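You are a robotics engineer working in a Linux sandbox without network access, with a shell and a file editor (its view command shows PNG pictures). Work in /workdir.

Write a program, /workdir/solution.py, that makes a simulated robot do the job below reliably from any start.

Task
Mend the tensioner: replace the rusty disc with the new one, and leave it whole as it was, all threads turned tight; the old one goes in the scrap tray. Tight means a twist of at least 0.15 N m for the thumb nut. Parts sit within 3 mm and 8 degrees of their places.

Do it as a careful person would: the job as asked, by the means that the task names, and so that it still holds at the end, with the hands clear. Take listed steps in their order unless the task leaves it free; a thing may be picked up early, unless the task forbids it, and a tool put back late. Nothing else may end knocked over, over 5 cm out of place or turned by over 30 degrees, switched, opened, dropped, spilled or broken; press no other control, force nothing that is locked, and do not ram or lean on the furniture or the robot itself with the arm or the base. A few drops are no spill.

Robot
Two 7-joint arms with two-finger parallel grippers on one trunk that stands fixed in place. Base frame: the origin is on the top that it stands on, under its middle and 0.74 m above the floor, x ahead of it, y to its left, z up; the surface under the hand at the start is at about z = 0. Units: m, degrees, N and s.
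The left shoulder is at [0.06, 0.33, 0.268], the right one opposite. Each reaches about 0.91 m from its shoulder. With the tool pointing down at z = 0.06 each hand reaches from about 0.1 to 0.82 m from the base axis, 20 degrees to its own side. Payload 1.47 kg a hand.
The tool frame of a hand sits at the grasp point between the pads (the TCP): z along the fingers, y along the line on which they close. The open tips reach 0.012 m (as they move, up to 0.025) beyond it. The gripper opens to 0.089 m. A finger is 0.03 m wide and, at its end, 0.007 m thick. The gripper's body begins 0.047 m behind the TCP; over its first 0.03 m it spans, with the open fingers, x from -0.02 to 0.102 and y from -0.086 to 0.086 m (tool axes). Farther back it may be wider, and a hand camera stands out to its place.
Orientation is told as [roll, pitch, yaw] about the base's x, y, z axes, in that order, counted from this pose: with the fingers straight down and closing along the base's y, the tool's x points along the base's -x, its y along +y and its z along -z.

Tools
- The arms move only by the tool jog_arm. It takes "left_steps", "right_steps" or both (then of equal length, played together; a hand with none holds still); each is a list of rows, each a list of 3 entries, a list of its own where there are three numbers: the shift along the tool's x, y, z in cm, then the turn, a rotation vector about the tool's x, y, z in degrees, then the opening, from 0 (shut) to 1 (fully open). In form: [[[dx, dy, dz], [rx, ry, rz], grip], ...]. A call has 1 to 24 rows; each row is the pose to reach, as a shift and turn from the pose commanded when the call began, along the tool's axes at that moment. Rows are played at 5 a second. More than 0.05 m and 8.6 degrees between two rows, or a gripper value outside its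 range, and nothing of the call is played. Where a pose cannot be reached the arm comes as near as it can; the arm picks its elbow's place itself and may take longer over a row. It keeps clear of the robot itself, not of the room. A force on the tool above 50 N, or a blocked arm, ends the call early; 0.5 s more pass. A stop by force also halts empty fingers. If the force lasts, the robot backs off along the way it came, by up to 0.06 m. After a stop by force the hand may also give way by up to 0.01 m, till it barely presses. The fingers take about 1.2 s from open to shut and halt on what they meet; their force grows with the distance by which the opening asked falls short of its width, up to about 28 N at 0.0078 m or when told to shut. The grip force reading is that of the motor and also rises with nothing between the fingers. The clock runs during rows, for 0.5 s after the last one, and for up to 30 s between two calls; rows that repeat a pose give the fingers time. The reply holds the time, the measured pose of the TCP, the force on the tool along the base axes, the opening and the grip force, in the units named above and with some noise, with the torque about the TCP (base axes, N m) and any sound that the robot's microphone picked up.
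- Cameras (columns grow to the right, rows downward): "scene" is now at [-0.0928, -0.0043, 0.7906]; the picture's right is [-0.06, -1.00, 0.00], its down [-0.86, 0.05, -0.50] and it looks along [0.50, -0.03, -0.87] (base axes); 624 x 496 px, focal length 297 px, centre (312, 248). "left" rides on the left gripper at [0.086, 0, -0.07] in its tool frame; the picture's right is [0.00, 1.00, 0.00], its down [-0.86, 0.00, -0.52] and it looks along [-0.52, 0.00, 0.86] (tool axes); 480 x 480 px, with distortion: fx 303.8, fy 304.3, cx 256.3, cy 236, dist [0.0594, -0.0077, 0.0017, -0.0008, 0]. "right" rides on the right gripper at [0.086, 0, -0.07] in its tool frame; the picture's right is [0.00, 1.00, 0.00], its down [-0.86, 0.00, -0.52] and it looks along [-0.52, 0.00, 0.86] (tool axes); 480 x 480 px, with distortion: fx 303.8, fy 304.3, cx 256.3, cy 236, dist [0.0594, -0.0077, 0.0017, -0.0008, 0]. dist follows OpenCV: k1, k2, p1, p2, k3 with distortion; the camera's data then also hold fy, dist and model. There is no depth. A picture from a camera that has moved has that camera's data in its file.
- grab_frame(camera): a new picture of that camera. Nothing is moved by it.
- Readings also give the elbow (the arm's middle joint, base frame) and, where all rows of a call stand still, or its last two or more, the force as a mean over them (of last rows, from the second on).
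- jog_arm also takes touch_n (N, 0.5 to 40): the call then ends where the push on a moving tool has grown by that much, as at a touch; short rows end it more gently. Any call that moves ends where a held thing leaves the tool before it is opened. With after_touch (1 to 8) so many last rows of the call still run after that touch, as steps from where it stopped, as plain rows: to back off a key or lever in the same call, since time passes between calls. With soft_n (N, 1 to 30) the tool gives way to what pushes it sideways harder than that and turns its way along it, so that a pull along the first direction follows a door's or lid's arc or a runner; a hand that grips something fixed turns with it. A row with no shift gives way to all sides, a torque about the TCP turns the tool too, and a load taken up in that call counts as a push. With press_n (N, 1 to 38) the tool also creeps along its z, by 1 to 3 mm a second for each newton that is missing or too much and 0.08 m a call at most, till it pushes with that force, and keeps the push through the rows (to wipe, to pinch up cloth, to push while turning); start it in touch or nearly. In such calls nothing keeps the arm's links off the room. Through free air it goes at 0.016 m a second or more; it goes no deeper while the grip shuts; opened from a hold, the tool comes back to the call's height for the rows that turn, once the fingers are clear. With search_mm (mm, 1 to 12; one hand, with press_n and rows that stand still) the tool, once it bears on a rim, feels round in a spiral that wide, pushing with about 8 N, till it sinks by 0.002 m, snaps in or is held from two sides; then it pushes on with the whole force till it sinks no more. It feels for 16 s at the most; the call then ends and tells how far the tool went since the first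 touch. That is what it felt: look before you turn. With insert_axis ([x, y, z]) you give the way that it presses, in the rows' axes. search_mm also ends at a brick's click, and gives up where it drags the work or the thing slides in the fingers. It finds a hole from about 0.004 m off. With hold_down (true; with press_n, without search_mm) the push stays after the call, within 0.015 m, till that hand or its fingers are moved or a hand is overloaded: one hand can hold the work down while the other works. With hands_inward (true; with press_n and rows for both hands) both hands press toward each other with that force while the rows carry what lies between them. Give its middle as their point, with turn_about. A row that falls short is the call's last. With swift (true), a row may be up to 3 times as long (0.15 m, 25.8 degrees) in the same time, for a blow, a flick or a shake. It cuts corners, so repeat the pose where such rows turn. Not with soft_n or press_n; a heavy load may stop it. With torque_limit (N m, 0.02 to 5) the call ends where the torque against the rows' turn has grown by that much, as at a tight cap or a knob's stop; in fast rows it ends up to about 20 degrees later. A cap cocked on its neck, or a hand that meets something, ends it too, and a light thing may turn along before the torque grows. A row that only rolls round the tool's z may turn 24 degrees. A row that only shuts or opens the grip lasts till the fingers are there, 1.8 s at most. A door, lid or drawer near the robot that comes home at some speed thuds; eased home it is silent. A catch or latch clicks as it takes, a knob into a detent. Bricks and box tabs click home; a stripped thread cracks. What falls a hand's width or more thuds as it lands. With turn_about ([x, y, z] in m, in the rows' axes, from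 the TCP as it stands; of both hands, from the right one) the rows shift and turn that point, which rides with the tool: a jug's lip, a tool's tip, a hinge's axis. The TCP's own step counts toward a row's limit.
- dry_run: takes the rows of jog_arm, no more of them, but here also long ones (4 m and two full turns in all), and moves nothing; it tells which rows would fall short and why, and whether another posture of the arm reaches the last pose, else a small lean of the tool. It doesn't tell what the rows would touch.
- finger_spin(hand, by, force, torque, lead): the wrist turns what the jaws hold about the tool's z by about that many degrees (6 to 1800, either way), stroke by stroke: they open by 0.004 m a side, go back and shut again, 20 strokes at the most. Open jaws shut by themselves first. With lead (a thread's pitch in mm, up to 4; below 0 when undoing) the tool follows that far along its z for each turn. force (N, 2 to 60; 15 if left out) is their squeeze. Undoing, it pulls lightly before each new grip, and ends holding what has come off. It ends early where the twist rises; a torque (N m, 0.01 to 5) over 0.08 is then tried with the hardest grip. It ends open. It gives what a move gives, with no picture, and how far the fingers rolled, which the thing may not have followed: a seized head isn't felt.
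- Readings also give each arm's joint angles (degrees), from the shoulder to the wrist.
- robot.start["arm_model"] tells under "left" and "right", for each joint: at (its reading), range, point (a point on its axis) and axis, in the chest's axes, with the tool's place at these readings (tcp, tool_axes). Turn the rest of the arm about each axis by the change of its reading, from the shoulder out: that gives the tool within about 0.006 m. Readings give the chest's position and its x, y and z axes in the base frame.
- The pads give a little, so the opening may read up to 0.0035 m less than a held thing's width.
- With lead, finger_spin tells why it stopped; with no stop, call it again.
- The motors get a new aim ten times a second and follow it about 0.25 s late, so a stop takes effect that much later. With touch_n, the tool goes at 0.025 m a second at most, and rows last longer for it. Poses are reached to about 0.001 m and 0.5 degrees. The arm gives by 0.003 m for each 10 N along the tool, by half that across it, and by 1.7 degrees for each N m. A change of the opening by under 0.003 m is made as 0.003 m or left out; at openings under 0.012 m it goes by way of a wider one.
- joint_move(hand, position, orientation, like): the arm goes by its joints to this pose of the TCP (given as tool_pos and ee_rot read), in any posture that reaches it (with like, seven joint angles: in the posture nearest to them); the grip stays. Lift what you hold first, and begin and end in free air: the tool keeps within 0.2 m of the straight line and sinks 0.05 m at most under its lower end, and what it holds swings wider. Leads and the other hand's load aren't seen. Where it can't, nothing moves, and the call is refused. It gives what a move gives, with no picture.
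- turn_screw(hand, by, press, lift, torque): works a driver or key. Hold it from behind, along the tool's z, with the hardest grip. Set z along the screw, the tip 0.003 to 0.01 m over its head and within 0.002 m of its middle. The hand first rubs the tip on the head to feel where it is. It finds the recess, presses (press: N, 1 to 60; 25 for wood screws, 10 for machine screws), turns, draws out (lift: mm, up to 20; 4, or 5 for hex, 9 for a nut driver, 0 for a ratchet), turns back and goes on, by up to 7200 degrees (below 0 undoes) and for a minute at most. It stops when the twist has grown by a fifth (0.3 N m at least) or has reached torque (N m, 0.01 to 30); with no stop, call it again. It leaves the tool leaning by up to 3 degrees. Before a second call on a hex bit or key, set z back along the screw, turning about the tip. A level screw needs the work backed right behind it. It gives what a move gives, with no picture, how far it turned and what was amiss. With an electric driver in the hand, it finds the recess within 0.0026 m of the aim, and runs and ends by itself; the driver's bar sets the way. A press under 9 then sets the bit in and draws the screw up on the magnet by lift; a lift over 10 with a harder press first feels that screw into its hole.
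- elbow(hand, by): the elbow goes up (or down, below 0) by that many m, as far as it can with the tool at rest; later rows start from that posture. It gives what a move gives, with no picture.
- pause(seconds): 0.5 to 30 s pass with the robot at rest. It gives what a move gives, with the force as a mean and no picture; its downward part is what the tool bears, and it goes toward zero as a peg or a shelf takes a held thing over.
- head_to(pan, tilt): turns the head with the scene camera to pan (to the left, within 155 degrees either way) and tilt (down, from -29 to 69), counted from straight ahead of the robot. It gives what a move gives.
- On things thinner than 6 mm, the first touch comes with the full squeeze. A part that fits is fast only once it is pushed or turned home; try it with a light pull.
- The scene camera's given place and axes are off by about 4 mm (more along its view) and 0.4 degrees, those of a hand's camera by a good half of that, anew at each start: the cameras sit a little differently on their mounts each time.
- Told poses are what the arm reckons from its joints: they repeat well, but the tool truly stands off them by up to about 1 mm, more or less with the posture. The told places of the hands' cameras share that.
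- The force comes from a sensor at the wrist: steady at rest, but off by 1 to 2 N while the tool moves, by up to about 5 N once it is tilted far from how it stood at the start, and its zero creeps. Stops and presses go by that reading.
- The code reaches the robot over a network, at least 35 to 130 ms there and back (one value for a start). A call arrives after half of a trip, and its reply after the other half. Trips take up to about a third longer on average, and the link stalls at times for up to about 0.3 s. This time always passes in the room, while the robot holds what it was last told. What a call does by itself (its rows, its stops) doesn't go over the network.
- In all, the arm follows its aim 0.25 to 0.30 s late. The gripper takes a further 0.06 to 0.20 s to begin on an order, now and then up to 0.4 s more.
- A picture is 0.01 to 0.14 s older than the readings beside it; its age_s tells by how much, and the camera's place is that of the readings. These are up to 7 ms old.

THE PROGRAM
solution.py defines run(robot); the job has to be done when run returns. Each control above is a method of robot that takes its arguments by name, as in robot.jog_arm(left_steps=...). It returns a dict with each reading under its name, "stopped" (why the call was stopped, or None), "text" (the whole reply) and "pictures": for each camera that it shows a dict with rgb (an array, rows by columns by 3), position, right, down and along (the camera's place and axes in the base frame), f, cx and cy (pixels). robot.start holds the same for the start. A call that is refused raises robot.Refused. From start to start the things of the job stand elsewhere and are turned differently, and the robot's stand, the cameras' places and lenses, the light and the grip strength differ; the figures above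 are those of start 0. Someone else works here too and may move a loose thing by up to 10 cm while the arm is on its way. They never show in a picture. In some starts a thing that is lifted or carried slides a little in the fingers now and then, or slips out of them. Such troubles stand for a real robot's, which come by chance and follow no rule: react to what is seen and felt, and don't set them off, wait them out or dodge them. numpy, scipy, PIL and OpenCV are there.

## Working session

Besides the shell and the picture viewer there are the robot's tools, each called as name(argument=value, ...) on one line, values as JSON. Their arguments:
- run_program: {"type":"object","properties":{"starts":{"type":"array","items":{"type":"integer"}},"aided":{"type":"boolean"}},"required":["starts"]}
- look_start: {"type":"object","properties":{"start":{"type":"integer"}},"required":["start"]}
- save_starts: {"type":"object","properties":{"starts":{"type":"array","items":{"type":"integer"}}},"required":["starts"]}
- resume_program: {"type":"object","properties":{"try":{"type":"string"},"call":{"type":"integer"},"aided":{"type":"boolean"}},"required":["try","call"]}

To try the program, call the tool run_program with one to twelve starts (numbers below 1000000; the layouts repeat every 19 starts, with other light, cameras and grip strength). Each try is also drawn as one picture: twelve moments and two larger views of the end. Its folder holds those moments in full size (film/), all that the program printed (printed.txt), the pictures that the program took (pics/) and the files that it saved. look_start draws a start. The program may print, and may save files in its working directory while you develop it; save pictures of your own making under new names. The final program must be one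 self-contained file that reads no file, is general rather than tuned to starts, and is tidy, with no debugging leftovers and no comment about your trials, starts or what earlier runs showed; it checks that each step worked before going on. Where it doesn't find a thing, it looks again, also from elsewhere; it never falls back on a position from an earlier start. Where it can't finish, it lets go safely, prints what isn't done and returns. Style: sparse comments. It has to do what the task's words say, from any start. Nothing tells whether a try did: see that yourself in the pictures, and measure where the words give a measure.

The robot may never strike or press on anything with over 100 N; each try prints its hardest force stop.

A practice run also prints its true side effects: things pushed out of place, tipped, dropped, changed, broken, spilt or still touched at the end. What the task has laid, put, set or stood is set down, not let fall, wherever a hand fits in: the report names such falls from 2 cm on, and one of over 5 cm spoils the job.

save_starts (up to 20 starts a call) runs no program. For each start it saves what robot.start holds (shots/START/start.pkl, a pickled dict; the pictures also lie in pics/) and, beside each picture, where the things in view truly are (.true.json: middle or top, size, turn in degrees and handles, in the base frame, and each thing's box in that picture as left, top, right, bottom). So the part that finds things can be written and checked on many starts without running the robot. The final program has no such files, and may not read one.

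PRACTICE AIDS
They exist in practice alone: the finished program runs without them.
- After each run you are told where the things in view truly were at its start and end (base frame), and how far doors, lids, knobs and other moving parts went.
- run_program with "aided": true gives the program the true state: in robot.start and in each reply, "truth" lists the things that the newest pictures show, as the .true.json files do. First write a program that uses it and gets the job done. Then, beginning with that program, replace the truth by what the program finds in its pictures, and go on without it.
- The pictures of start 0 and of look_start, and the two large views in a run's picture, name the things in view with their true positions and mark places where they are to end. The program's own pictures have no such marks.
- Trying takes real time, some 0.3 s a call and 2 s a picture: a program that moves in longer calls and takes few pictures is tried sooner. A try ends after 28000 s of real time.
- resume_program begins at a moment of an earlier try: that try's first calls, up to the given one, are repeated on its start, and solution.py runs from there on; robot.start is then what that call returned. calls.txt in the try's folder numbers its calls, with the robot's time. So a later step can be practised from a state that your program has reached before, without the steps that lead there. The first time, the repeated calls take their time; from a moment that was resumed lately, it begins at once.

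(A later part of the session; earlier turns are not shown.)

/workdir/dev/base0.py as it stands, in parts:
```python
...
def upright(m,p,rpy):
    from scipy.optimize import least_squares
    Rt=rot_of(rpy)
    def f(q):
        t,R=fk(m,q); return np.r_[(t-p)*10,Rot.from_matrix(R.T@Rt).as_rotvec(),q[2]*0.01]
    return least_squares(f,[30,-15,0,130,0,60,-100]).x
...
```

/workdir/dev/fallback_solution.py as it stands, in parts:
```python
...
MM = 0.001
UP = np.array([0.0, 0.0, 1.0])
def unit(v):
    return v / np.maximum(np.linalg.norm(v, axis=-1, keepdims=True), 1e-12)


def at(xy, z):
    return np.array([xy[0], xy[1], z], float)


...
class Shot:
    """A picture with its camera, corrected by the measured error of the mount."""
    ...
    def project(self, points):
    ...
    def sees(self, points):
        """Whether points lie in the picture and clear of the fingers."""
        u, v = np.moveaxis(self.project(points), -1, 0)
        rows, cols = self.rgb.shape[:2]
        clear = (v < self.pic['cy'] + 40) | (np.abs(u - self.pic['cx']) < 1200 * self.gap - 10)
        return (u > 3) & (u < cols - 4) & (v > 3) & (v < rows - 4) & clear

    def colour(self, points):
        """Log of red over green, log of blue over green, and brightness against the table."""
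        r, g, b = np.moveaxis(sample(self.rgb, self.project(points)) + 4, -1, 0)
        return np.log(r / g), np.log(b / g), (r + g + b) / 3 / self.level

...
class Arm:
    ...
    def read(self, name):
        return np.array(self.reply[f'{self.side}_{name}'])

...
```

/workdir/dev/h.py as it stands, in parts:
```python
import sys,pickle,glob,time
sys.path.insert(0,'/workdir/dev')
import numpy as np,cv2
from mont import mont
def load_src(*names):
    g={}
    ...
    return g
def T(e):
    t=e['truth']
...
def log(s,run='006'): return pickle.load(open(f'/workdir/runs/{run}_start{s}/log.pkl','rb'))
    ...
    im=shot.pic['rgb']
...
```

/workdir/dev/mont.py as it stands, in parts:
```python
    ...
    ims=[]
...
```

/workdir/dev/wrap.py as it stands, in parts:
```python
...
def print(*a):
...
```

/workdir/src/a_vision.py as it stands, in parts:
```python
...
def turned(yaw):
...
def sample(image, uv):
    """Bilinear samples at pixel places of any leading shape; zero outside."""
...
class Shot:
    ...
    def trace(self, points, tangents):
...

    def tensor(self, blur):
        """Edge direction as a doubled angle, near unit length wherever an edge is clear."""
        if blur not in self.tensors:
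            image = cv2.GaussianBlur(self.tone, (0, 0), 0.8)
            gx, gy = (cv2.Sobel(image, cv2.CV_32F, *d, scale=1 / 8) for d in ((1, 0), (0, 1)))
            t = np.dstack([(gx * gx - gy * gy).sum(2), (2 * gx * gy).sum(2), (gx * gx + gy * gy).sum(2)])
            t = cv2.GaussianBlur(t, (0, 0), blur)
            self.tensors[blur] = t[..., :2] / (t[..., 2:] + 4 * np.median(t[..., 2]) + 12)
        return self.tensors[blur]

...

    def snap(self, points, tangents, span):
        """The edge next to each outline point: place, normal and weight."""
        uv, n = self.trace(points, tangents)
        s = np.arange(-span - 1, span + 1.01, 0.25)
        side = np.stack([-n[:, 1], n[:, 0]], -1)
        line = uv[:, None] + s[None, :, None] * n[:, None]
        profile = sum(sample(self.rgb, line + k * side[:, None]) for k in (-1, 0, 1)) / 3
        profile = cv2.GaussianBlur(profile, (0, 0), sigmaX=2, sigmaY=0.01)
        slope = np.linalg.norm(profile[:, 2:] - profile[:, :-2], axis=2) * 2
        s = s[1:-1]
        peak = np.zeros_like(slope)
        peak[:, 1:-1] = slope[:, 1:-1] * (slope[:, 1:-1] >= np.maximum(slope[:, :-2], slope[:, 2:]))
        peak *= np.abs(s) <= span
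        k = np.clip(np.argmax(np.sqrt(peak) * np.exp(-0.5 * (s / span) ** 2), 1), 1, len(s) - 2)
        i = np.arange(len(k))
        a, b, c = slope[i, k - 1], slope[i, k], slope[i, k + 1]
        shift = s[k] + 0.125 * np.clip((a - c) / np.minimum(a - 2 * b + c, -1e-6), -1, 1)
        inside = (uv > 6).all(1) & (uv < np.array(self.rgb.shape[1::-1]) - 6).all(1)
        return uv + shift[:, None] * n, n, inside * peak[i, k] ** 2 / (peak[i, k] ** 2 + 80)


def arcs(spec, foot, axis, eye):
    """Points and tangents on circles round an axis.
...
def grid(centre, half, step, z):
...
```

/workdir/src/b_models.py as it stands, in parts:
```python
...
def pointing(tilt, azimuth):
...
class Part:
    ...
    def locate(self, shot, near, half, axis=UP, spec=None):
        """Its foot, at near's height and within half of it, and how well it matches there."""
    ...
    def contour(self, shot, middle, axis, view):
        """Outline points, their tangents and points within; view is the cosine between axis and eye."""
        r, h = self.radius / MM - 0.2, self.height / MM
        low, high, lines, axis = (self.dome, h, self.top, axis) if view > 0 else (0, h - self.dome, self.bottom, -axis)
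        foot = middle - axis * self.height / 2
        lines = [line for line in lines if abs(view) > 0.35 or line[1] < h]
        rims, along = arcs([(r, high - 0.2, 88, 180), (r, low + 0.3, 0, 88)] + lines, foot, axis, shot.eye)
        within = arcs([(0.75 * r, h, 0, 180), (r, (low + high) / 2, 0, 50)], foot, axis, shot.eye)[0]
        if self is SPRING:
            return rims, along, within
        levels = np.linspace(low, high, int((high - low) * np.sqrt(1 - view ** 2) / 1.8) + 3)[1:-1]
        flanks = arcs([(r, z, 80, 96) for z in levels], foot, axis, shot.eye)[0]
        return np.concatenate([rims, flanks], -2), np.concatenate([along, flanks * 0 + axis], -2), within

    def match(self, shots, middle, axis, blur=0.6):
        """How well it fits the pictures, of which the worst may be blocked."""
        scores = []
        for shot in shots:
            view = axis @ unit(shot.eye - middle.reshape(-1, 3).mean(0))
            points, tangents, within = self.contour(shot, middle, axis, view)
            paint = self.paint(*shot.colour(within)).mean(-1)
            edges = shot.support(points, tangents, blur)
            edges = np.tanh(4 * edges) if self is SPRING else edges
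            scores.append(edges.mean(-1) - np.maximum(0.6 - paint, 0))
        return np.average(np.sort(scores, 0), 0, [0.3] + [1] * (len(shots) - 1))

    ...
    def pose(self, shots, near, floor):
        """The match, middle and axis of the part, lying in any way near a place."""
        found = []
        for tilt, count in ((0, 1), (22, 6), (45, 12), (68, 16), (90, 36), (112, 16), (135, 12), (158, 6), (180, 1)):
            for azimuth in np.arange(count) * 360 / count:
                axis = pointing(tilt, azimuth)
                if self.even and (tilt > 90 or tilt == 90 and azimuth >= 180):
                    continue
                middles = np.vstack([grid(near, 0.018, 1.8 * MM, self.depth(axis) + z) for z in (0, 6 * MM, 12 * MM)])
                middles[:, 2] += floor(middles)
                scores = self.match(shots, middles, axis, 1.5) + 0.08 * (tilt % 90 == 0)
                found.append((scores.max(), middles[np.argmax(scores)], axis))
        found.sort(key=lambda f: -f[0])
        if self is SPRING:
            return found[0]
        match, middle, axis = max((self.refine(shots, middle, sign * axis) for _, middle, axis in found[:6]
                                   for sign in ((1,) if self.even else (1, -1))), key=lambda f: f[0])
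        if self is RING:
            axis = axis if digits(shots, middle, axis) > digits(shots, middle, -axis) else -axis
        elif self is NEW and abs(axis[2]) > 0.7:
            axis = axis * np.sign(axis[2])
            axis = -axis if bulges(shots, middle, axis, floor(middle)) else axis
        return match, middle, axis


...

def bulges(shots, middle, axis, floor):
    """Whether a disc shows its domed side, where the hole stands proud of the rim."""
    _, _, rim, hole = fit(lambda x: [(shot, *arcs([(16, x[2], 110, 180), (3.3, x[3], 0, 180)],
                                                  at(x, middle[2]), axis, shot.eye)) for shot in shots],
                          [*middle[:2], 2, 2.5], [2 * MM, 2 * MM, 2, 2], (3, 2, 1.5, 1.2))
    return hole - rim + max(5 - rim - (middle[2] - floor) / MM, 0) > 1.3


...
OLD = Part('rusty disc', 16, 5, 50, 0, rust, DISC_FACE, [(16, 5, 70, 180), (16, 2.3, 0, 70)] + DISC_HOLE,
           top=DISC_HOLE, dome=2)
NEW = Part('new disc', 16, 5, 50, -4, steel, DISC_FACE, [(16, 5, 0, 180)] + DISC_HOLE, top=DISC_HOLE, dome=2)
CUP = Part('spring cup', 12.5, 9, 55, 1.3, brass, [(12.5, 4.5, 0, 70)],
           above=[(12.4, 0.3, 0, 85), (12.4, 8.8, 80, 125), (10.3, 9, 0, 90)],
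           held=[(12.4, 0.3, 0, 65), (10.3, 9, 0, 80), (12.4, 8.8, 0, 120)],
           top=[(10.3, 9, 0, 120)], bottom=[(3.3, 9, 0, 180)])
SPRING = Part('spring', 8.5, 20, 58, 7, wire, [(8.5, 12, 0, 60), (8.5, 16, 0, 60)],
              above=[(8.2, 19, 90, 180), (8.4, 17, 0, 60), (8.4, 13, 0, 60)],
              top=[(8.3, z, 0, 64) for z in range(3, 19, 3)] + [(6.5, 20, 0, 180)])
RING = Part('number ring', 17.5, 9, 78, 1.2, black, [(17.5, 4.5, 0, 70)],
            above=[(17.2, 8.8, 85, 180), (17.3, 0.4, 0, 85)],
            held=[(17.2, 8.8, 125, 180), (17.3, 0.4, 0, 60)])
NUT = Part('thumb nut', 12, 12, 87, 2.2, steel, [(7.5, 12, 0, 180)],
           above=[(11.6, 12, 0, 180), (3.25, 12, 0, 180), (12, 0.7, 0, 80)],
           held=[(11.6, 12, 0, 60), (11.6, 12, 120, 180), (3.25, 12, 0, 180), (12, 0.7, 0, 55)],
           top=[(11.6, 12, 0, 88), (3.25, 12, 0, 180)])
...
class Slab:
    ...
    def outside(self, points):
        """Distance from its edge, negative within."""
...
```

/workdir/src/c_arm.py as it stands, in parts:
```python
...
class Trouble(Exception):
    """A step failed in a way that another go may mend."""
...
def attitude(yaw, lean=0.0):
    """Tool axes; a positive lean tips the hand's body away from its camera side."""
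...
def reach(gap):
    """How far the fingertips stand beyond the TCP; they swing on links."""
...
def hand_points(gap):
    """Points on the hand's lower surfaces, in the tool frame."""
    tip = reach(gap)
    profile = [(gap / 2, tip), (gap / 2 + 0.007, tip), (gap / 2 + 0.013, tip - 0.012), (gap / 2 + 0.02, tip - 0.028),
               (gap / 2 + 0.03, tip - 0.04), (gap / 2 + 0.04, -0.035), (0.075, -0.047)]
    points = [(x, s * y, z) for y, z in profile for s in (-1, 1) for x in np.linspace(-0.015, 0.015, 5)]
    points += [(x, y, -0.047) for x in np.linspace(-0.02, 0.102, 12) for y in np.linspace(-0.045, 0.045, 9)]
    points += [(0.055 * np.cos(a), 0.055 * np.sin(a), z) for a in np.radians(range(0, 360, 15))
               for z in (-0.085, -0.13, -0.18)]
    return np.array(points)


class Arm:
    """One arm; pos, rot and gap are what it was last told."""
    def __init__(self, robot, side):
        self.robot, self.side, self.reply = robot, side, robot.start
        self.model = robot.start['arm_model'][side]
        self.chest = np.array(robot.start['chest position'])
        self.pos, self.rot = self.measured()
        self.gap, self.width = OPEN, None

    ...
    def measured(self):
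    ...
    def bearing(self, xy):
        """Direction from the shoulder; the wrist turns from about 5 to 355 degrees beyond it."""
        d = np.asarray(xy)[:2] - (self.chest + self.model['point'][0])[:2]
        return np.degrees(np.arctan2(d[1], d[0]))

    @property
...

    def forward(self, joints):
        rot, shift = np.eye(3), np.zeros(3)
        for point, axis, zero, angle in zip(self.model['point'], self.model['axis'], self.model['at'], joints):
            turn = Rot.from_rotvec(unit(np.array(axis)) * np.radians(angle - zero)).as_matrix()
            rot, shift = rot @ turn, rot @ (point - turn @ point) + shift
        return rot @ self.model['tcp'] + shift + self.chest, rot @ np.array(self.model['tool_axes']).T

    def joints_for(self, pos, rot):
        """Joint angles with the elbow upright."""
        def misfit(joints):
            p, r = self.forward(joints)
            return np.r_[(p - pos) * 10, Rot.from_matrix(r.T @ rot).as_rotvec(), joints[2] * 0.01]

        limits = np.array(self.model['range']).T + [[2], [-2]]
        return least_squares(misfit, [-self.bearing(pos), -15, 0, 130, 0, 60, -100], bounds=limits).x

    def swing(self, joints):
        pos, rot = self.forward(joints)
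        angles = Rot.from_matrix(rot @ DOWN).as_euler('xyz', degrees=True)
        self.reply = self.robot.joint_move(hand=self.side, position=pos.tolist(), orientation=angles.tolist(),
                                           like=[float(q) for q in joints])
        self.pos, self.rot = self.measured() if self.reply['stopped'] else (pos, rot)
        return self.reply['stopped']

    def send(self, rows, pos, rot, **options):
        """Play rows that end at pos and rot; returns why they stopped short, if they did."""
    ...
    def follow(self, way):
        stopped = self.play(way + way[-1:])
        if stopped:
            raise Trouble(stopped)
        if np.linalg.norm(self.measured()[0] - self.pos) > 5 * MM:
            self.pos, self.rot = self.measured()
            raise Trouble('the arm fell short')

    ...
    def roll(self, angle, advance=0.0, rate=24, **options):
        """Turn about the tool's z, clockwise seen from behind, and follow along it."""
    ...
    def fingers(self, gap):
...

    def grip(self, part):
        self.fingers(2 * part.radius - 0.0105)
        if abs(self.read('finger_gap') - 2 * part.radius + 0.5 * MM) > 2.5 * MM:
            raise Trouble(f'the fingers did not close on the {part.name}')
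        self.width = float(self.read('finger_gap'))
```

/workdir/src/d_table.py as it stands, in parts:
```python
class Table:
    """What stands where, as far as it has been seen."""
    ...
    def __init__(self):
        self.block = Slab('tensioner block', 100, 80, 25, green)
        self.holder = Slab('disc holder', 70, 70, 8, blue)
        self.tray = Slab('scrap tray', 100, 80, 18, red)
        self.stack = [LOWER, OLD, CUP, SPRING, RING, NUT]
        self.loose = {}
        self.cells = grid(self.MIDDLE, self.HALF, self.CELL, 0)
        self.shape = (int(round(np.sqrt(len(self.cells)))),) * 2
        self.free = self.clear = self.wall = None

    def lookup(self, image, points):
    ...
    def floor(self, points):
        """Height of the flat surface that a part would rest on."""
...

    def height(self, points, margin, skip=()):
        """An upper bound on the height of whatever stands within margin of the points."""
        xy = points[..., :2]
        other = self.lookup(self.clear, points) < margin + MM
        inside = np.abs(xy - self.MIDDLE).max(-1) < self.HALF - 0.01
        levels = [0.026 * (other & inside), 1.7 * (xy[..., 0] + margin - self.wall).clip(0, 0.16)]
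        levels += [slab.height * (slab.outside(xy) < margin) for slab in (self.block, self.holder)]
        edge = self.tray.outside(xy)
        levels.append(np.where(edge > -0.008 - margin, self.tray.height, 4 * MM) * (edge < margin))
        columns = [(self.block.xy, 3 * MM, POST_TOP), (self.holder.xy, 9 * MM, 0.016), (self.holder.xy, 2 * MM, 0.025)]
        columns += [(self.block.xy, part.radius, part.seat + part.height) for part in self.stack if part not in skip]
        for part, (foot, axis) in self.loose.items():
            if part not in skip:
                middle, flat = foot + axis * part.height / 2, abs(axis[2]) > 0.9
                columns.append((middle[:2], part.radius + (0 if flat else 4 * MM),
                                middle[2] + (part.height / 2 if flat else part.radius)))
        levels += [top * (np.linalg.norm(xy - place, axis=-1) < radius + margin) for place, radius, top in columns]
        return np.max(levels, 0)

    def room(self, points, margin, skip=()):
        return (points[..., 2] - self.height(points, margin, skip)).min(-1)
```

View /workdir/v/a.png

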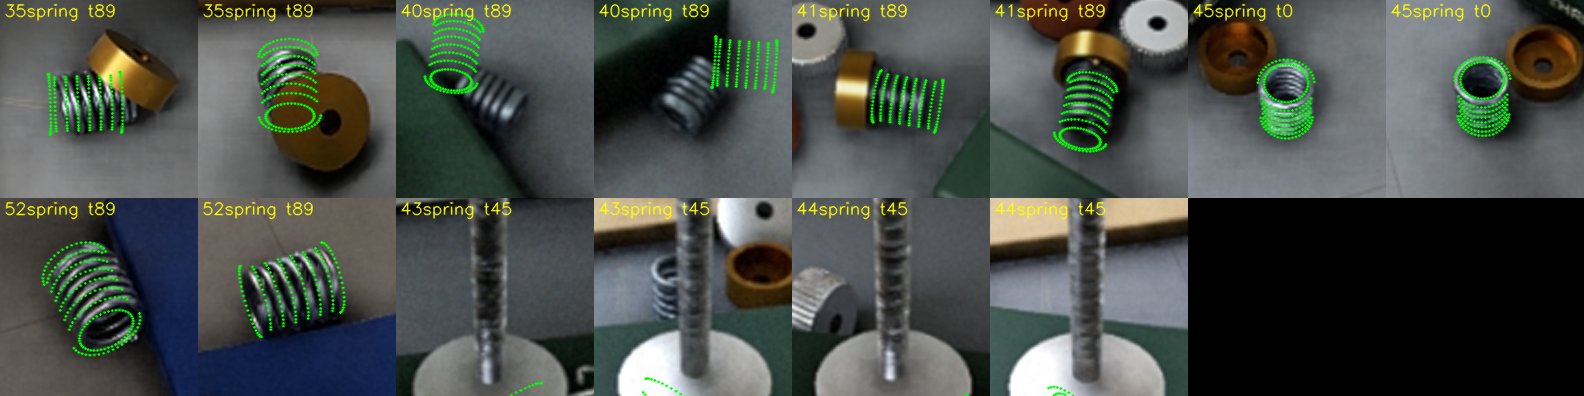

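```bash
cd /workdir && python3 - <<'E'
s=open('src/a_vision.py').read()
a=s.index("    def tensor("); b=s.index("    def snap(")
s=s[:a]+'''    def tensor(self, blur, stripes):
        """Edge direction as a doubled angle, near unit length wherever an edge is clear."""
        if (blur, stripes) not in self.tensors:
            image = cv2.GaussianBlur(self.tone, (0, 0), 0.8)
            if stripes:
                image = 2 * (image - cv2.GaussianBlur(image, (0, 0), 2.0))
            gx, gy = (cv2.Sobel(image, cv2.CV_32F, *d, scale=1 / 8) for d in ((1, 0), (0, 1)))
            t = np.dstack([(gx * gx - gy * gy).sum(2), (2 * gx * gy).sum(2), (gx * gx + gy * gy).sum(2)])
            t = cv2.GaussianBlur(t, (0, 0), blur)
            self.tensors[blur, stripes] = t[..., :2] / (t[..., 2:] + 4 * np.median(t[..., 2]) + 12)
        return self.tensors[blur, stripes]

    def support(self, points, tangents, blur=0.6, stripes=False):
        """How well each outline point lies on an edge that runs its way: -1 to 1."""
        uv, n = self.trace(points, tangents)
        t = sample(self.tensor(blur, stripes), uv)
        return t[..., 0] * (n[..., 0] ** 2 - n[..., 1] ** 2) + t[..., 1] * 2 * n[..., 0] * n[..., 1]

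'''+s[b:]
open('src/a_vision.py','w').write(s)
s=open('src/b_models.py').read()
s=s.replace("""            edges = shot.support(points, tangents, blur)
            edges = np.tanh(4 * edges) if self is SPRING else edges
""","""            edges = shot.support(points, tangents, blur, self is SPRING)
            edges = np.tanh(2 * edges) if self is SPRING else edges
""")
s=s.replace("(r, high - 0.2, 88, 180), (r, low + 0.3, 0, 88)] + lines, foot","(r, high - inset, 88, 180), (r, low + inset, 0, 88)] + lines, foot").replace("        rims, along = arcs(","        inset = 1.2 if self is SPRING else 0.25\n        rims, along = arcs(")
s=s.replace("top=[(8.3, z, 0, 64) for z in range(3, 19, 3)] + [(6.5, 20, 0, 180)])","top=[(8.3, z, 0, 72) for z in (4.5, 8, 11.5, 15, 18.5)])")
open('src/b_models.py','w').write(s)
E
cd dev && N=tension OMP_NUM_THREADS=1 python3 v2.py 011_start35 014_start40 014_start41 014_start45 014_start52 014_start43 014_start44
```

```text
35 tension spring t 90 got t 90 sc 0.62 err [-2.2  3.8  0.5] 8s
40 tension spring t 90 got t 90 sc 0.66 err [-0.4  0.2  0.5] 8s
41 tension spring t 97 got t 90 sc 0.78 err [-0.4 -1.6 -0.5] 8s
45 tension spring t180 got t  0 sc 0.90 err [-0.4  0.2  0. ] 8s
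52 tension spring t 90 got t 90 sc 0.88 err [-0.4  0.2  0.5] 8s
43 tension spring t  0 got t 45 sc 0.49 err [ -5.8   11.   -29.92] 8s
44 tension spring t  0 got t 45 sc 0.51 err [ 10.4    7.4  -29.92] 8s
```

View /workdir/v/a.png

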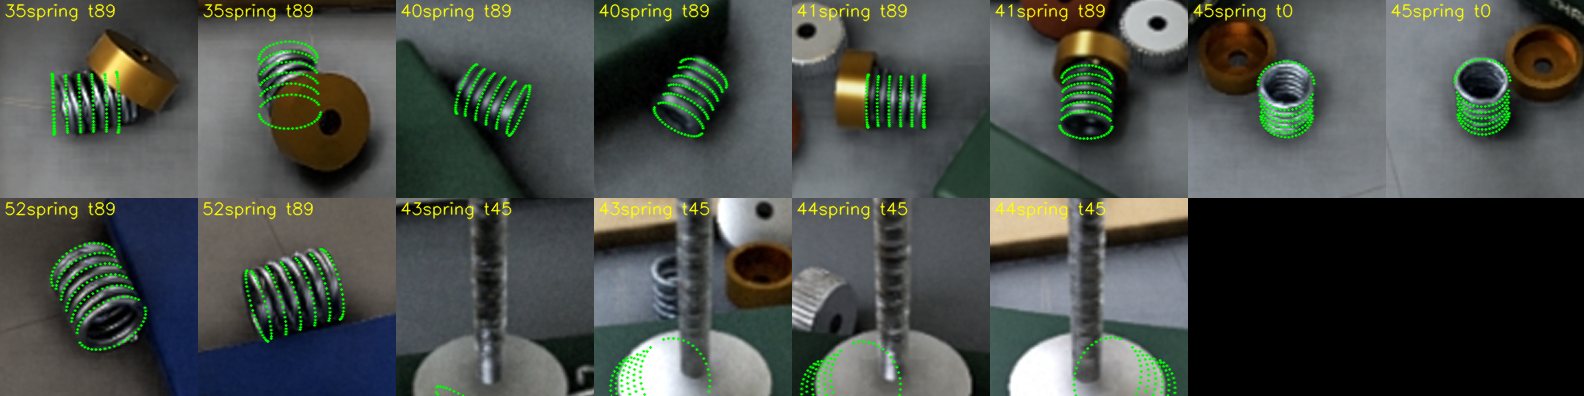

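```bash
cd /workdir && cat >> src/d_table.py <<'E'

    def suspects(self, part, pairs):
        """Places where pairs of pictures, from the start and from now, differ as the part would make them."""
        cells = self.cells + UP * (self.floor(self.cells) + 5 * MM)[:, None]
        known = [(at(self.block.xy, z), 0.021) for z in np.arange(0.05, 0.101, 0.01)]
        known += [(middle, other.radius + 4 * MM) for other, (middle, _) in self.loose.items() if other is not part]
        total, count = np.zeros(len(cells)), np.full(len(cells), 0.3)
        for before, now in pairs:
            old, new = (np.log(sample(cv2.GaussianBlur(s.rgb, (0, 0), 1.0), s.project(cells)) + 25) for s in (before, now))
            seen = before.sees(cells) & now.sees(cells)
            old = (old + np.median((new - old)[seen], 0)).reshape(*self.shape, 3).astype(np.float32)
            low, high = (f(old, np.ones((2, 2))).reshape(-1, 3) for f in (cv2.erode, cv2.dilate))
            change = np.maximum(np.maximum(low - new, new - high).max(1) - 0.03, 0)
            rays = unit(cells - now.eye)
            for place, radius in known:
                seen &= np.linalg.norm(np.cross(rays, place - now.eye), axis=1) > radius
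            total += seen * np.minimum(change, 0.25) * (0.3 + part.paint(*now.colour(cells)))
            count += seen
        image = (total / count).reshape(self.shape)
        blobs = (cv2.GaussianBlur(image, (0, 0), 3.5) - 0.7 * cv2.GaussianBlur(image, (0, 0), 9)).ravel()
        places = []
        while len(places) < 5 and blobs.max() > 0.003:
            places.append(cells[np.argmax(blobs), :2])
            blobs[np.linalg.norm(cells[:, :2] - places[-1], axis=1) < 0.025] = 0
        return places
E
cd dev && cat > v5.py <<'E'
from h import *
g=load_src('a_vision','b_models','c_arm','d_table'); globals().update(g)
P={'new disc':NEW,'rusty disc':OLD,'spring cup':CUP,'tension spring':SPRING,'number ring':RING,'thumb nut':NUT}
for run in sys.argv[1:]:
    D=pickle.load(open(f'/workdir/runs/{run}/drop.pkl','rb'))
    tb=Table()
    for s,(xy,yaw) in zip((tb.block,tb.holder,tb.tray),D['table']['slabs']): s.xy,s.yaw=xy,yaw
    pairs=[(Shot(a,D['mount'],D['white']),Shot(b,D['mount'],D['white'])) for a,b in zip(D['before'],D['after'])]
    tb.loose={P[n]:(np.array(t['centre']),UP) for n,t in D['truth'].items() if n in P}
    for n in P:
        c=tb.loose[P[n]][0]
        print(run[-2:],n,[int(np.linalg.norm(p-c[:2])*1000) for p in tb.suspects(P[n],pairs)], int(np.linalg.norm(c[:2]-tb.holder.xy)*1000))
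E
python3 v5.py 011_start35 014_start40 014_start41 014_start45
```

```text
35 new disc [3, 429, 390, 202, 371] 61
35 rusty disc [4, 78, 472, 191, 408] 77
35 spring cup [4, 252, 267, 245, 127] 252
35 tension spring [225, 133, 207, 10, 196] 264
35 number ring [4, 24, 302, 293, 217] 290
35 thumb nut [0, 476, 440, 228, 421] 55
40 new disc [4, 186, 162, 118, 47] 107
40 rusty disc [6, 74, 273, 233, 124] 74
40 spring cup [4, 131, 200, 234, 253] 131
40 tension spring [9, 157, 136, 55, 101] 111
40 number ring [2, 231, 24, 56, 135] 232
40 thumb nut [6, 21, 163, 48, 91] 289
41 new disc [67, 19, 81, 95, 5] 174
41 rusty disc [2, 289, 63, 137, 54] 289
41 spring cup [256, 4, 24, 272, 28] 256
41 tension spring [14, 16, 26, 93, 111] 245
41 number ring [2, 135, 124, 175, 23] 133
41 thumb nut [17, 48, 8, 50, 129] 274
45 new disc [89, 9, 151, 72, 97] 103
45 rusty disc [2, 253, 197, 254, 123] 253
45 spring cup [1, 174, 196, 209, 181] 174
45 tension spring [222, 7, 231, 257, 111] 187
45 number ring [6, 132, 26, 208, 27] 208
45 thumb nut [83, 22, 10, 222, 23] 121
```

```bash
cd /workdir && python3 - <<'E'
def sub(path, *pairs):
    s=open(path).read()
    for a,b in pairs:
        assert s.count(a)==1,(path,a,s.count(a))
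        s=s.replace(a,b)
    open(path,'w').write(s)

sub('src/b_models.py',
("""        if self is SPRING:
            return found[0]
""","""        if self is SPRING:
            _, middle, axis = found[0]
            middles = grid(middle, 1.8 * MM, 0.6 * MM, middle[2])
            axes = [turned(yaw) @ axis for yaw in (0, -8, -4, 4, 8)]
            scores = np.array([self.match(shots, middles, a, 1.5) for a in axes])
            i, j = np.unravel_index(np.argmax(scores), scores.shape)
            return scores.max(), middles[j], axes[i]
"""),
("grid(near, 0.018, 1.8 * MM, self.depth(axis) + z)","grid(near, 0.021, 2 * MM, self.depth(axis) + z)"),
("58, 7, wire","58, 8, wire"),
("above=[(8.2, 19, 90, 180), (8.4, 17, 0, 60), (8.4, 13, 0, 60)],","above=[(8.3, 19.3, 70, 180), (6.2, 19.5, 0, 180), (8.3, 1, 0, 50)],"),
("""        elif self is NEW and abs(axis[2]) > 0.7:
            axis = axis * np.sign(axis[2])
            axis = -axis if bulges(shots, middle, axis, floor(middle)) else axis
""","""        elif self.dome and abs(axis[2]) > 0.7:
            axis = axis * np.sign(axis[2])
            axis = -axis if self is NEW and bulges(shots, middle, axis, floor(middle)) else axis
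"""),
("""def bulges(""",'''def dial(shot, foot):
    """The ring's print, unrolled by whole degrees."""
    a, r = np.meshgrid(np.radians(np.arange(360)), np.arange(11.5, 16.1, 0.5) * MM)
    light = shot.colour(foot + np.stack([r * np.cos(a), r * np.sin(a), 0 * r + RING.height], -1))[2]
    return light - light.mean(1, keepdims=True)


def dial_turn(now, wanted):
    return int(np.argmax([(np.roll(now, turn, 1) * wanted).sum() for turn in range(-180, 180)])) - 180


def bulges('''))

sub('src/c_arm.py',
("""    points += [(x, y, -0.047) for x in np.linspace(-0.02, 0.102, 12) for y in np.linspace(-0.045, 0.045, 9)]
""","""    points += [(x, y, np.interp(x, (0.03, 0.06, 0.102), (-0.047, -0.055, -0.072)))
               for x in np.linspace(-0.02, 0.102, 12) for y in np.linspace(-0.045, 0.045, 9)]
"""),
("""    def forward(self, joints):
        rot, shift = np.eye(3), np.zeros(3)
        for point, axis, zero, angle in zip(self.model['point'], self.model['axis'], self.model['at'], joints):
            turn = Rot.from_rotvec(unit(np.array(axis)) * np.radians(angle - zero)).as_matrix()
            rot, shift = rot @ turn, rot @ (point - turn @ point) + shift
        return rot @ self.model['tcp'] + shift + self.chest, rot @ np.array(self.model['tool_axes']).T

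    def joints_for(self, pos, rot):
        \"\"\"Joint angles with the elbow upright.\"\"\"
        def misfit(joints):
            p, r = self.forward(joints)
            return np.r_[(p - pos) * 10, Rot.from_matrix(r.T @ rot).as_rotvec(), joints[2] * 0.01]

        limits = np.array(self.model['range']).T + [[2], [-2]]
        return least_squares(misfit, [-self.bearing(pos), -15, 0, 130, 0, 60, -100], bounds=limits).x
""","""    def within_turn(self, yaw, xy):
        low = self.bearing(xy)
        return low + np.clip((yaw - low) % 360, 10, 348)

    def forward(self, joints):
        \"\"\"The tool's place and axes or, from the first joints alone, the next joint's place.\"\"\"
        rot, shift = np.eye(3), np.zeros(3)
        for point, axis, zero, angle in zip(self.model['point'], self.model['axis'], self.model['at'], joints):
            turn = Rot.from_rotvec(unit(np.array(axis)) * np.radians(angle - zero)).as_matrix()
            rot, shift = rot @ turn, rot @ (point - turn @ point) + shift
        end = [*self.model['point'], self.model['tcp']][len(joints)]
        return rot @ end + shift + self.chest, rot @ np.array(self.model['tool_axes']).T

    def joints_for(self, pos, yaw, lean=0.0):
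        \"\"\"Joint angles with the elbow upright, or None where there are none.\"\"\"
        def misfit(joints):
            p, r = self.forward(joints)
            return np.r_[(p - pos) * 10, Rot.from_matrix(r.T @ attitude(yaw, lean)).as_rotvec(), joints[2] * 0.001]

        limits, low = np.array(self.model['range']).T + [[6], [-6]], self.bearing(pos)
        seed = [-low, -15, 0, 130, 0, 60, np.clip(yaw - low - 179, -165, 165)]
        result = least_squares(misfit, seed, bounds=limits, max_nfev=40)
        return result.x if np.abs(result.fun).max() < 0.015 else None
"""),
("""        return np.degrees(np.arctan2(d[1], d[0]))
""","""        return np.degrees(np.arctan2(d[1], d[0]))
"""),
("d = np.asarray(xy)[:2] - (self.chest + self.model['point'][0])[:2]","d = np.asarray(xy)[:2] - self.shoulder"),
("        self.pos, self.rot = self.measured()\n        self.gap, self.width","        self.shoulder = (self.chest + self.model['point'][0])[:2]\n        self.pos, self.rot = self.measured()\n        self.gap, self.width"),
("""        return self.reply['stopped']

    def send""","""        if self.reply['stopped']:
            raise Trouble(self.reply['stopped'])

    def send"""),
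("""        if np.linalg.norm(self.measured()[0] - self.pos) > 5 * MM:
            self.pos, self.rot = self.measured()
""","""        pos, rot = self.measured()
        if np.linalg.norm(pos - self.pos) > 5 * MM or Rot.from_matrix(rot.T @ self.rot).magnitude() > 0.1:
            self.pos, self.rot = pos, rot
"""),
("""    def grip(self, part):
        self.fingers(2 * part.radius - 0.0105)
        if abs(self.read('finger_gap') - 2 * part.radius + 0.5 * MM) > 2.5 * MM:
            raise Trouble(f'the fingers did not close on the {part.name}')
""","""    def grip(self, width):
        self.fingers(max(width - 0.0105, 0.0))
        if abs(self.read('finger_gap') - width + 0.5 * MM) > 2.5 * MM:
            raise Trouble('the fingers did not close on the part')
"""))

sub('src/d_table.py',
("def height(self, points, margin, skip=()):","def height(self, points, margin, skip=(), unknown=0.026):"),
("levels = [0.026 * (other & inside)","levels = [unknown * (other & inside)"),
("""        for part, (foot, axis) in self.loose.items():
            if part not in skip:
                middle, flat = foot + axis * part.height / 2, abs(axis[2]) > 0.9
                columns.append((middle[:2], part.radius + (0 if flat else 4 * MM),
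                                middle[2] + (part.height / 2 if flat else part.radius)))
""","""        for part, (middle, axis) in self.loose.items():
            if part not in skip:
                columns.append((middle[:2], part.radius + 3 * MM * (abs(axis[2]) < 0.9),
                                middle[2] + part.depth(axis) + 0.014 * (part is CUP)))
"""),
("""    def room(self, points, margin, skip=()):
        return (points[..., 2] - self.height(points, margin, skip)).min(-1)
""","""    def room(self, points, *how):
        return (points[..., 2] - self.height(points, *how)).min(-1)

    def spots(self, space, shoulder):
        \"\"\"Bare places, first those near the block with that much space round them.\"\"\"
        cells = self.cells[::7]
        free = np.min([self.lookup(self.free, cells)]
                      + [slab.outside(cells) for slab in (self.block, self.holder, self.tray)]
                      + [np.linalg.norm((cells - middle)[:, :2], axis=1) - part.radius
                         for part, (middle, _) in self.loose.items()], 0)
        reachable = (cells[:, 0] > 0.17) & (np.linalg.norm(cells[:, :2] - shoulder, axis=1) > 0.22)
        cost = np.linalg.norm(cells[:, :2] - self.block.xy, axis=1) + 6 * (space - free).clip(0)
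        return [cells[i] for i in np.argsort(cost) if reachable[i] and free[i] > 0.024][:900:4]
"""),
("""    def suspects(self, part, pairs):""","""    def suspects(self, part, near, pairs):"""),
("""        known = [(at(self.block.xy, z), 0.021) for z in np.arange(0.05, 0.101, 0.01)]
""","""        known = [(at(self.block.xy, z), 0.021) for z in np.arange(0.05, 0.101, 0.01)] + [(at(self.holder.xy, 0.018), 0.018)]
"""),
("""        places = []
        while len(places) < 5 and blobs.max() > 0.003:""","""        blobs /= 1 + (np.linalg.norm(cells[:, :2] - near[:2], axis=1) / 0.15) ** 2
        places = []
        while len(places) < 6 and blobs.max() > 0.001:"""),
("        self.loose = {}\n","        self.loose = {}  # part: (middle, axis)\n"))
E
cat > src/e_holds.py <<'E'
Hold = namedtuple('Hold', 'cost pos yaw lean width local end_lean low')
LEANS = np.arange(-44, 67, 11)


def upset(part, tilt, end):
    """The cost of letting a part go at a tilt of end, by how it would come to rest."""
    end = abs((end + 180) % 360 - 180)
    if part.even and part is not RING or part is OLD:
        end = min(end, 180 - end)
    tipping = np.degrees(np.arctan2(2 * part.radius, part.height))
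    if end <= tipping - 10:
        return end / tipping
    return 1.5 + abs(end - 85) / 50 if end < 93 and abs(tilt) > 120 and not part.dome else np.inf


def holds(table, part, arm):
    """Ways to take a part as it lies and to set it down more upright, the best first.

    The hand takes it at one lean and leaves it at another. local is the part's middle in the tool frame,
    low the height of the TCP at which either the part or a fingertip then meets the table.
    """
    middle, axis = table.loose[part]
    azimuth = np.degrees(np.arctan2(axis[1], axis[0]))
    yaws = np.arange(0, 360, 20) if abs(axis[2]) > 0.98 else azimuth + np.array([0, 180])
    grips = [(yaw, 2 * part.radius) for yaw in yaws]
    if abs(axis[2]) < 0.3:
        grips += [(azimuth + turn, part.height) for turn in (90, 270)]
    offset, depth = (v.ravel() for v in np.meshgrid([0, -4, 4, -8, 8, -11, 11, -13, 13], [9, 6, 4, 2.5, 1.5, 0.5]))
    ground, found = max(middle[2] - part.depth(axis) - MM, 0), []
    for yaw, width in grips:
        yaw = arm.within_turn(yaw, middle)
        own = turned(-yaw) @ axis
        tilt = np.degrees(np.arctan2(own[0], own[2]))
        points = np.vstack([hand_points(width + 0.012), hand_points(width)[:20]])
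        local = np.stack([offset * MM, 0 * offset, reach(width) - depth * MM], -1)
        for lean in LEANS:
            rot = attitude(yaw, lean)
            pos = middle - local @ rot.T
            hand = pos[:, None] + points @ rot.T
            cramped = np.select([table.room(hand, *how) > 0.2 * MM for how in (
                (6 * MM, [part]), (2 * MM, [part]), (0.0, [part], ground), (-4 * MM, [part], ground))],
                [0, 0.3, 1.2, 3.0], np.inf) + np.where(hand[..., 2].min(1) > 0.2 * MM, 0, np.inf)
            bite = depth + part.height / MM / 2 * abs(axis @ rot[:, 2])
            cost = cramped + (6 - bite).clip(0) ** 2 / 12 + (np.abs(offset) - 6).clip(0) ** 2 / 60 + abs(lean) / 300
            for end_lean in LEANS:
                rest = upset(part, tilt, tilt + end_lean - lean) if width > part.height else np.inf
                rest = min(rest, 3.0) if end_lean == lean else rest
                end = attitude(0, end_lean)
                under = part.depth(end @ rot.T @ axis) - local @ end[2]
                low = np.maximum(under, -(points @ end[2]).min())
                total = cost + rest + (low - under) / 0.02 + abs(end_lean) / 300
                i = np.argmin(total)
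                if total[i] < np.inf:
                    found.append(Hold(total[i], pos[i], yaw, lean, width, local[i], end_lean, low[i]))
    return sorted(found, key=lambda hold: hold.cost)
E
git mv src/e_job.py src/f_job.py 2>/dev/null || mv src/e_job.py src/f_job.py
sed -i '1i from collections import namedtuple\n' src/a_vision.py
cat > dev/v6.py <<'E'
from h import *
g=load_src('a_vision','b_models','c_arm','d_table','e_holds'); globals().update(g)
P={'new disc':NEW,'rusty disc':OLD,'spring cup':CUP,'tension spring':SPRING,'number ring':RING,'thumb nut':NUT}
D=pickle.load(open(f'/workdir/runs/014_start45/drop.pkl','rb'))
tb=Table()
for s,(xy,yaw) in zip((tb.block,tb.holder,tb.tray),D['table']['slabs']): s.xy,s.yaw=xy,yaw
tb.clear,tb.free,tb.wall=(D['table'][k] for k in ('clear','free','wall'))
class R: start=pickle.load(open(glob.glob('/workdir/shots/*/start.pkl')[0],'rb'))
arm=Arm(R,'left')
spot=tb.spots(0.06,arm.shoulder)[0]; print(spot,tb.block.xy,tb.wall)
for part,t in ((NUT,90),(NUT,0),(RING,90),(RING,180),(CUP,90),(CUP,180),(CUP,132),(SPRING,90),(NEW,180),(NEW,22),(NEW,158)):
    ax=pointing(t,70); tb.loose={part:(at(spot,part.depth(ax)),ax)}; t0=time.time()
    H=holds(tb,part,arm)
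    h=H[0]; print(part.name,t,'c%.2f yaw%d lean%d->%d w%d'%(h.cost,h.yaw,h.lean,h.end_lean,h.width*1000),'dx %.1f d %.1f low %.1f'%(h.local[0]*1000,(reach(h.width)-h.local[2])*1000,h.low*1000),'%.1fs'%(time.time()-t0),arm.joints_for(h.pos,h.yaw,h.lean))
for sh in [Shot(p,D['mount'],D['white']) for p in D['close']['tension spring']]:
    c=np.array(D['truth']['tension spring']['centre']); f,m=SPRING.locate(sh,at(c,0)+(0.004,0.003,0),0.015); print((f-c)[:2]*1000,m)
E
cd dev && python3 v6.py
```

```text
[0.21 0.08 0.  ] [0.31 0.13] 0.46600000000000047
thumb nut 90 c0.38 yaw250 lean66->-22 w24 dx -4.0 d 0.5 low 28.7 1.2s [ 81.96  38.85   0.   114.03 -25.43  90.32 167.63]
thumb nut 0 c0.00 yaw0 lean0->0 w24 dx 0.0 d 4.0 low 26.9 5.1s [  58.48   -6.51    0.    165.33    0.02   21.18 -121.54]
number ring 90 c0.50 yaw70 lean33->-44 w35 dx 8.0 d 4.0 low 28.5 1.2s [  43.58   -8.57   -0.    168.71   80.91   30.37 -141.99]
number ring 180 c2.21 yaw0 lean-22->66 w35 dx 8.0 d 1.5 low 23.6 5.2s [ 62.37  -7.6    0.   166.83 -63.35  21.8  -57.83]
spring cup 90 c0.59 yaw250 lean-11->66 w25 dx -8.0 d 6.0 low 23.8 1.2s [ 57.31  -9.96  -0.   169.92  33.7   15.89  95.15]
spring cup 180 c2.46 yaw0 lean-22->66 w25 dx 8.0 d 1.5 low 23.8 5.1s [ 62.46  -7.78   0.   166.89 -63.06  21.88 -58.06]
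spring cup 132 c0.94 yaw250 lean-22->66 w25 dx -4.0 d 4.0 low 24.1 0.6s [ 54.64  -9.71  -0.   168.93  67.17  19.54  60.76]
spring 90 c3.00 yaw70 lean0->0 w17 dx 0.0 d 6.0 low 27.5 1.1s [ 58.48  -6.68   0.   165.34   0.02  21.34 -51.53]
new disc 180 c3.33 yaw0 lean0->0 w32 dx 0.0 d 1.5 low 25.5 5.3s [  58.48   -6.15    0.    165.34    0.02   20.81 -121.54]
new disc 22 c0.15 yaw250 lean-22->0 w32 dx 4.0 d 4.0 low 24.5 0.6s [ 56.44  -8.5   -0.   168.04  69.05  18.83  60.55]
new disc 158 c1.31 yaw250 lean-22->66 w32 dx 4.0 d 4.0 low 23.7 0.6s [ 56.44  -8.5   -0.   168.04  69.05  18.83  60.55]
[-0.87  0.45] 0.6800857997903977
[-0.91  0.81] 0.791301345864135
[-0.19  0.67] 0.849531021693832
[-0.56  0.95] 0.6717714341182243
```

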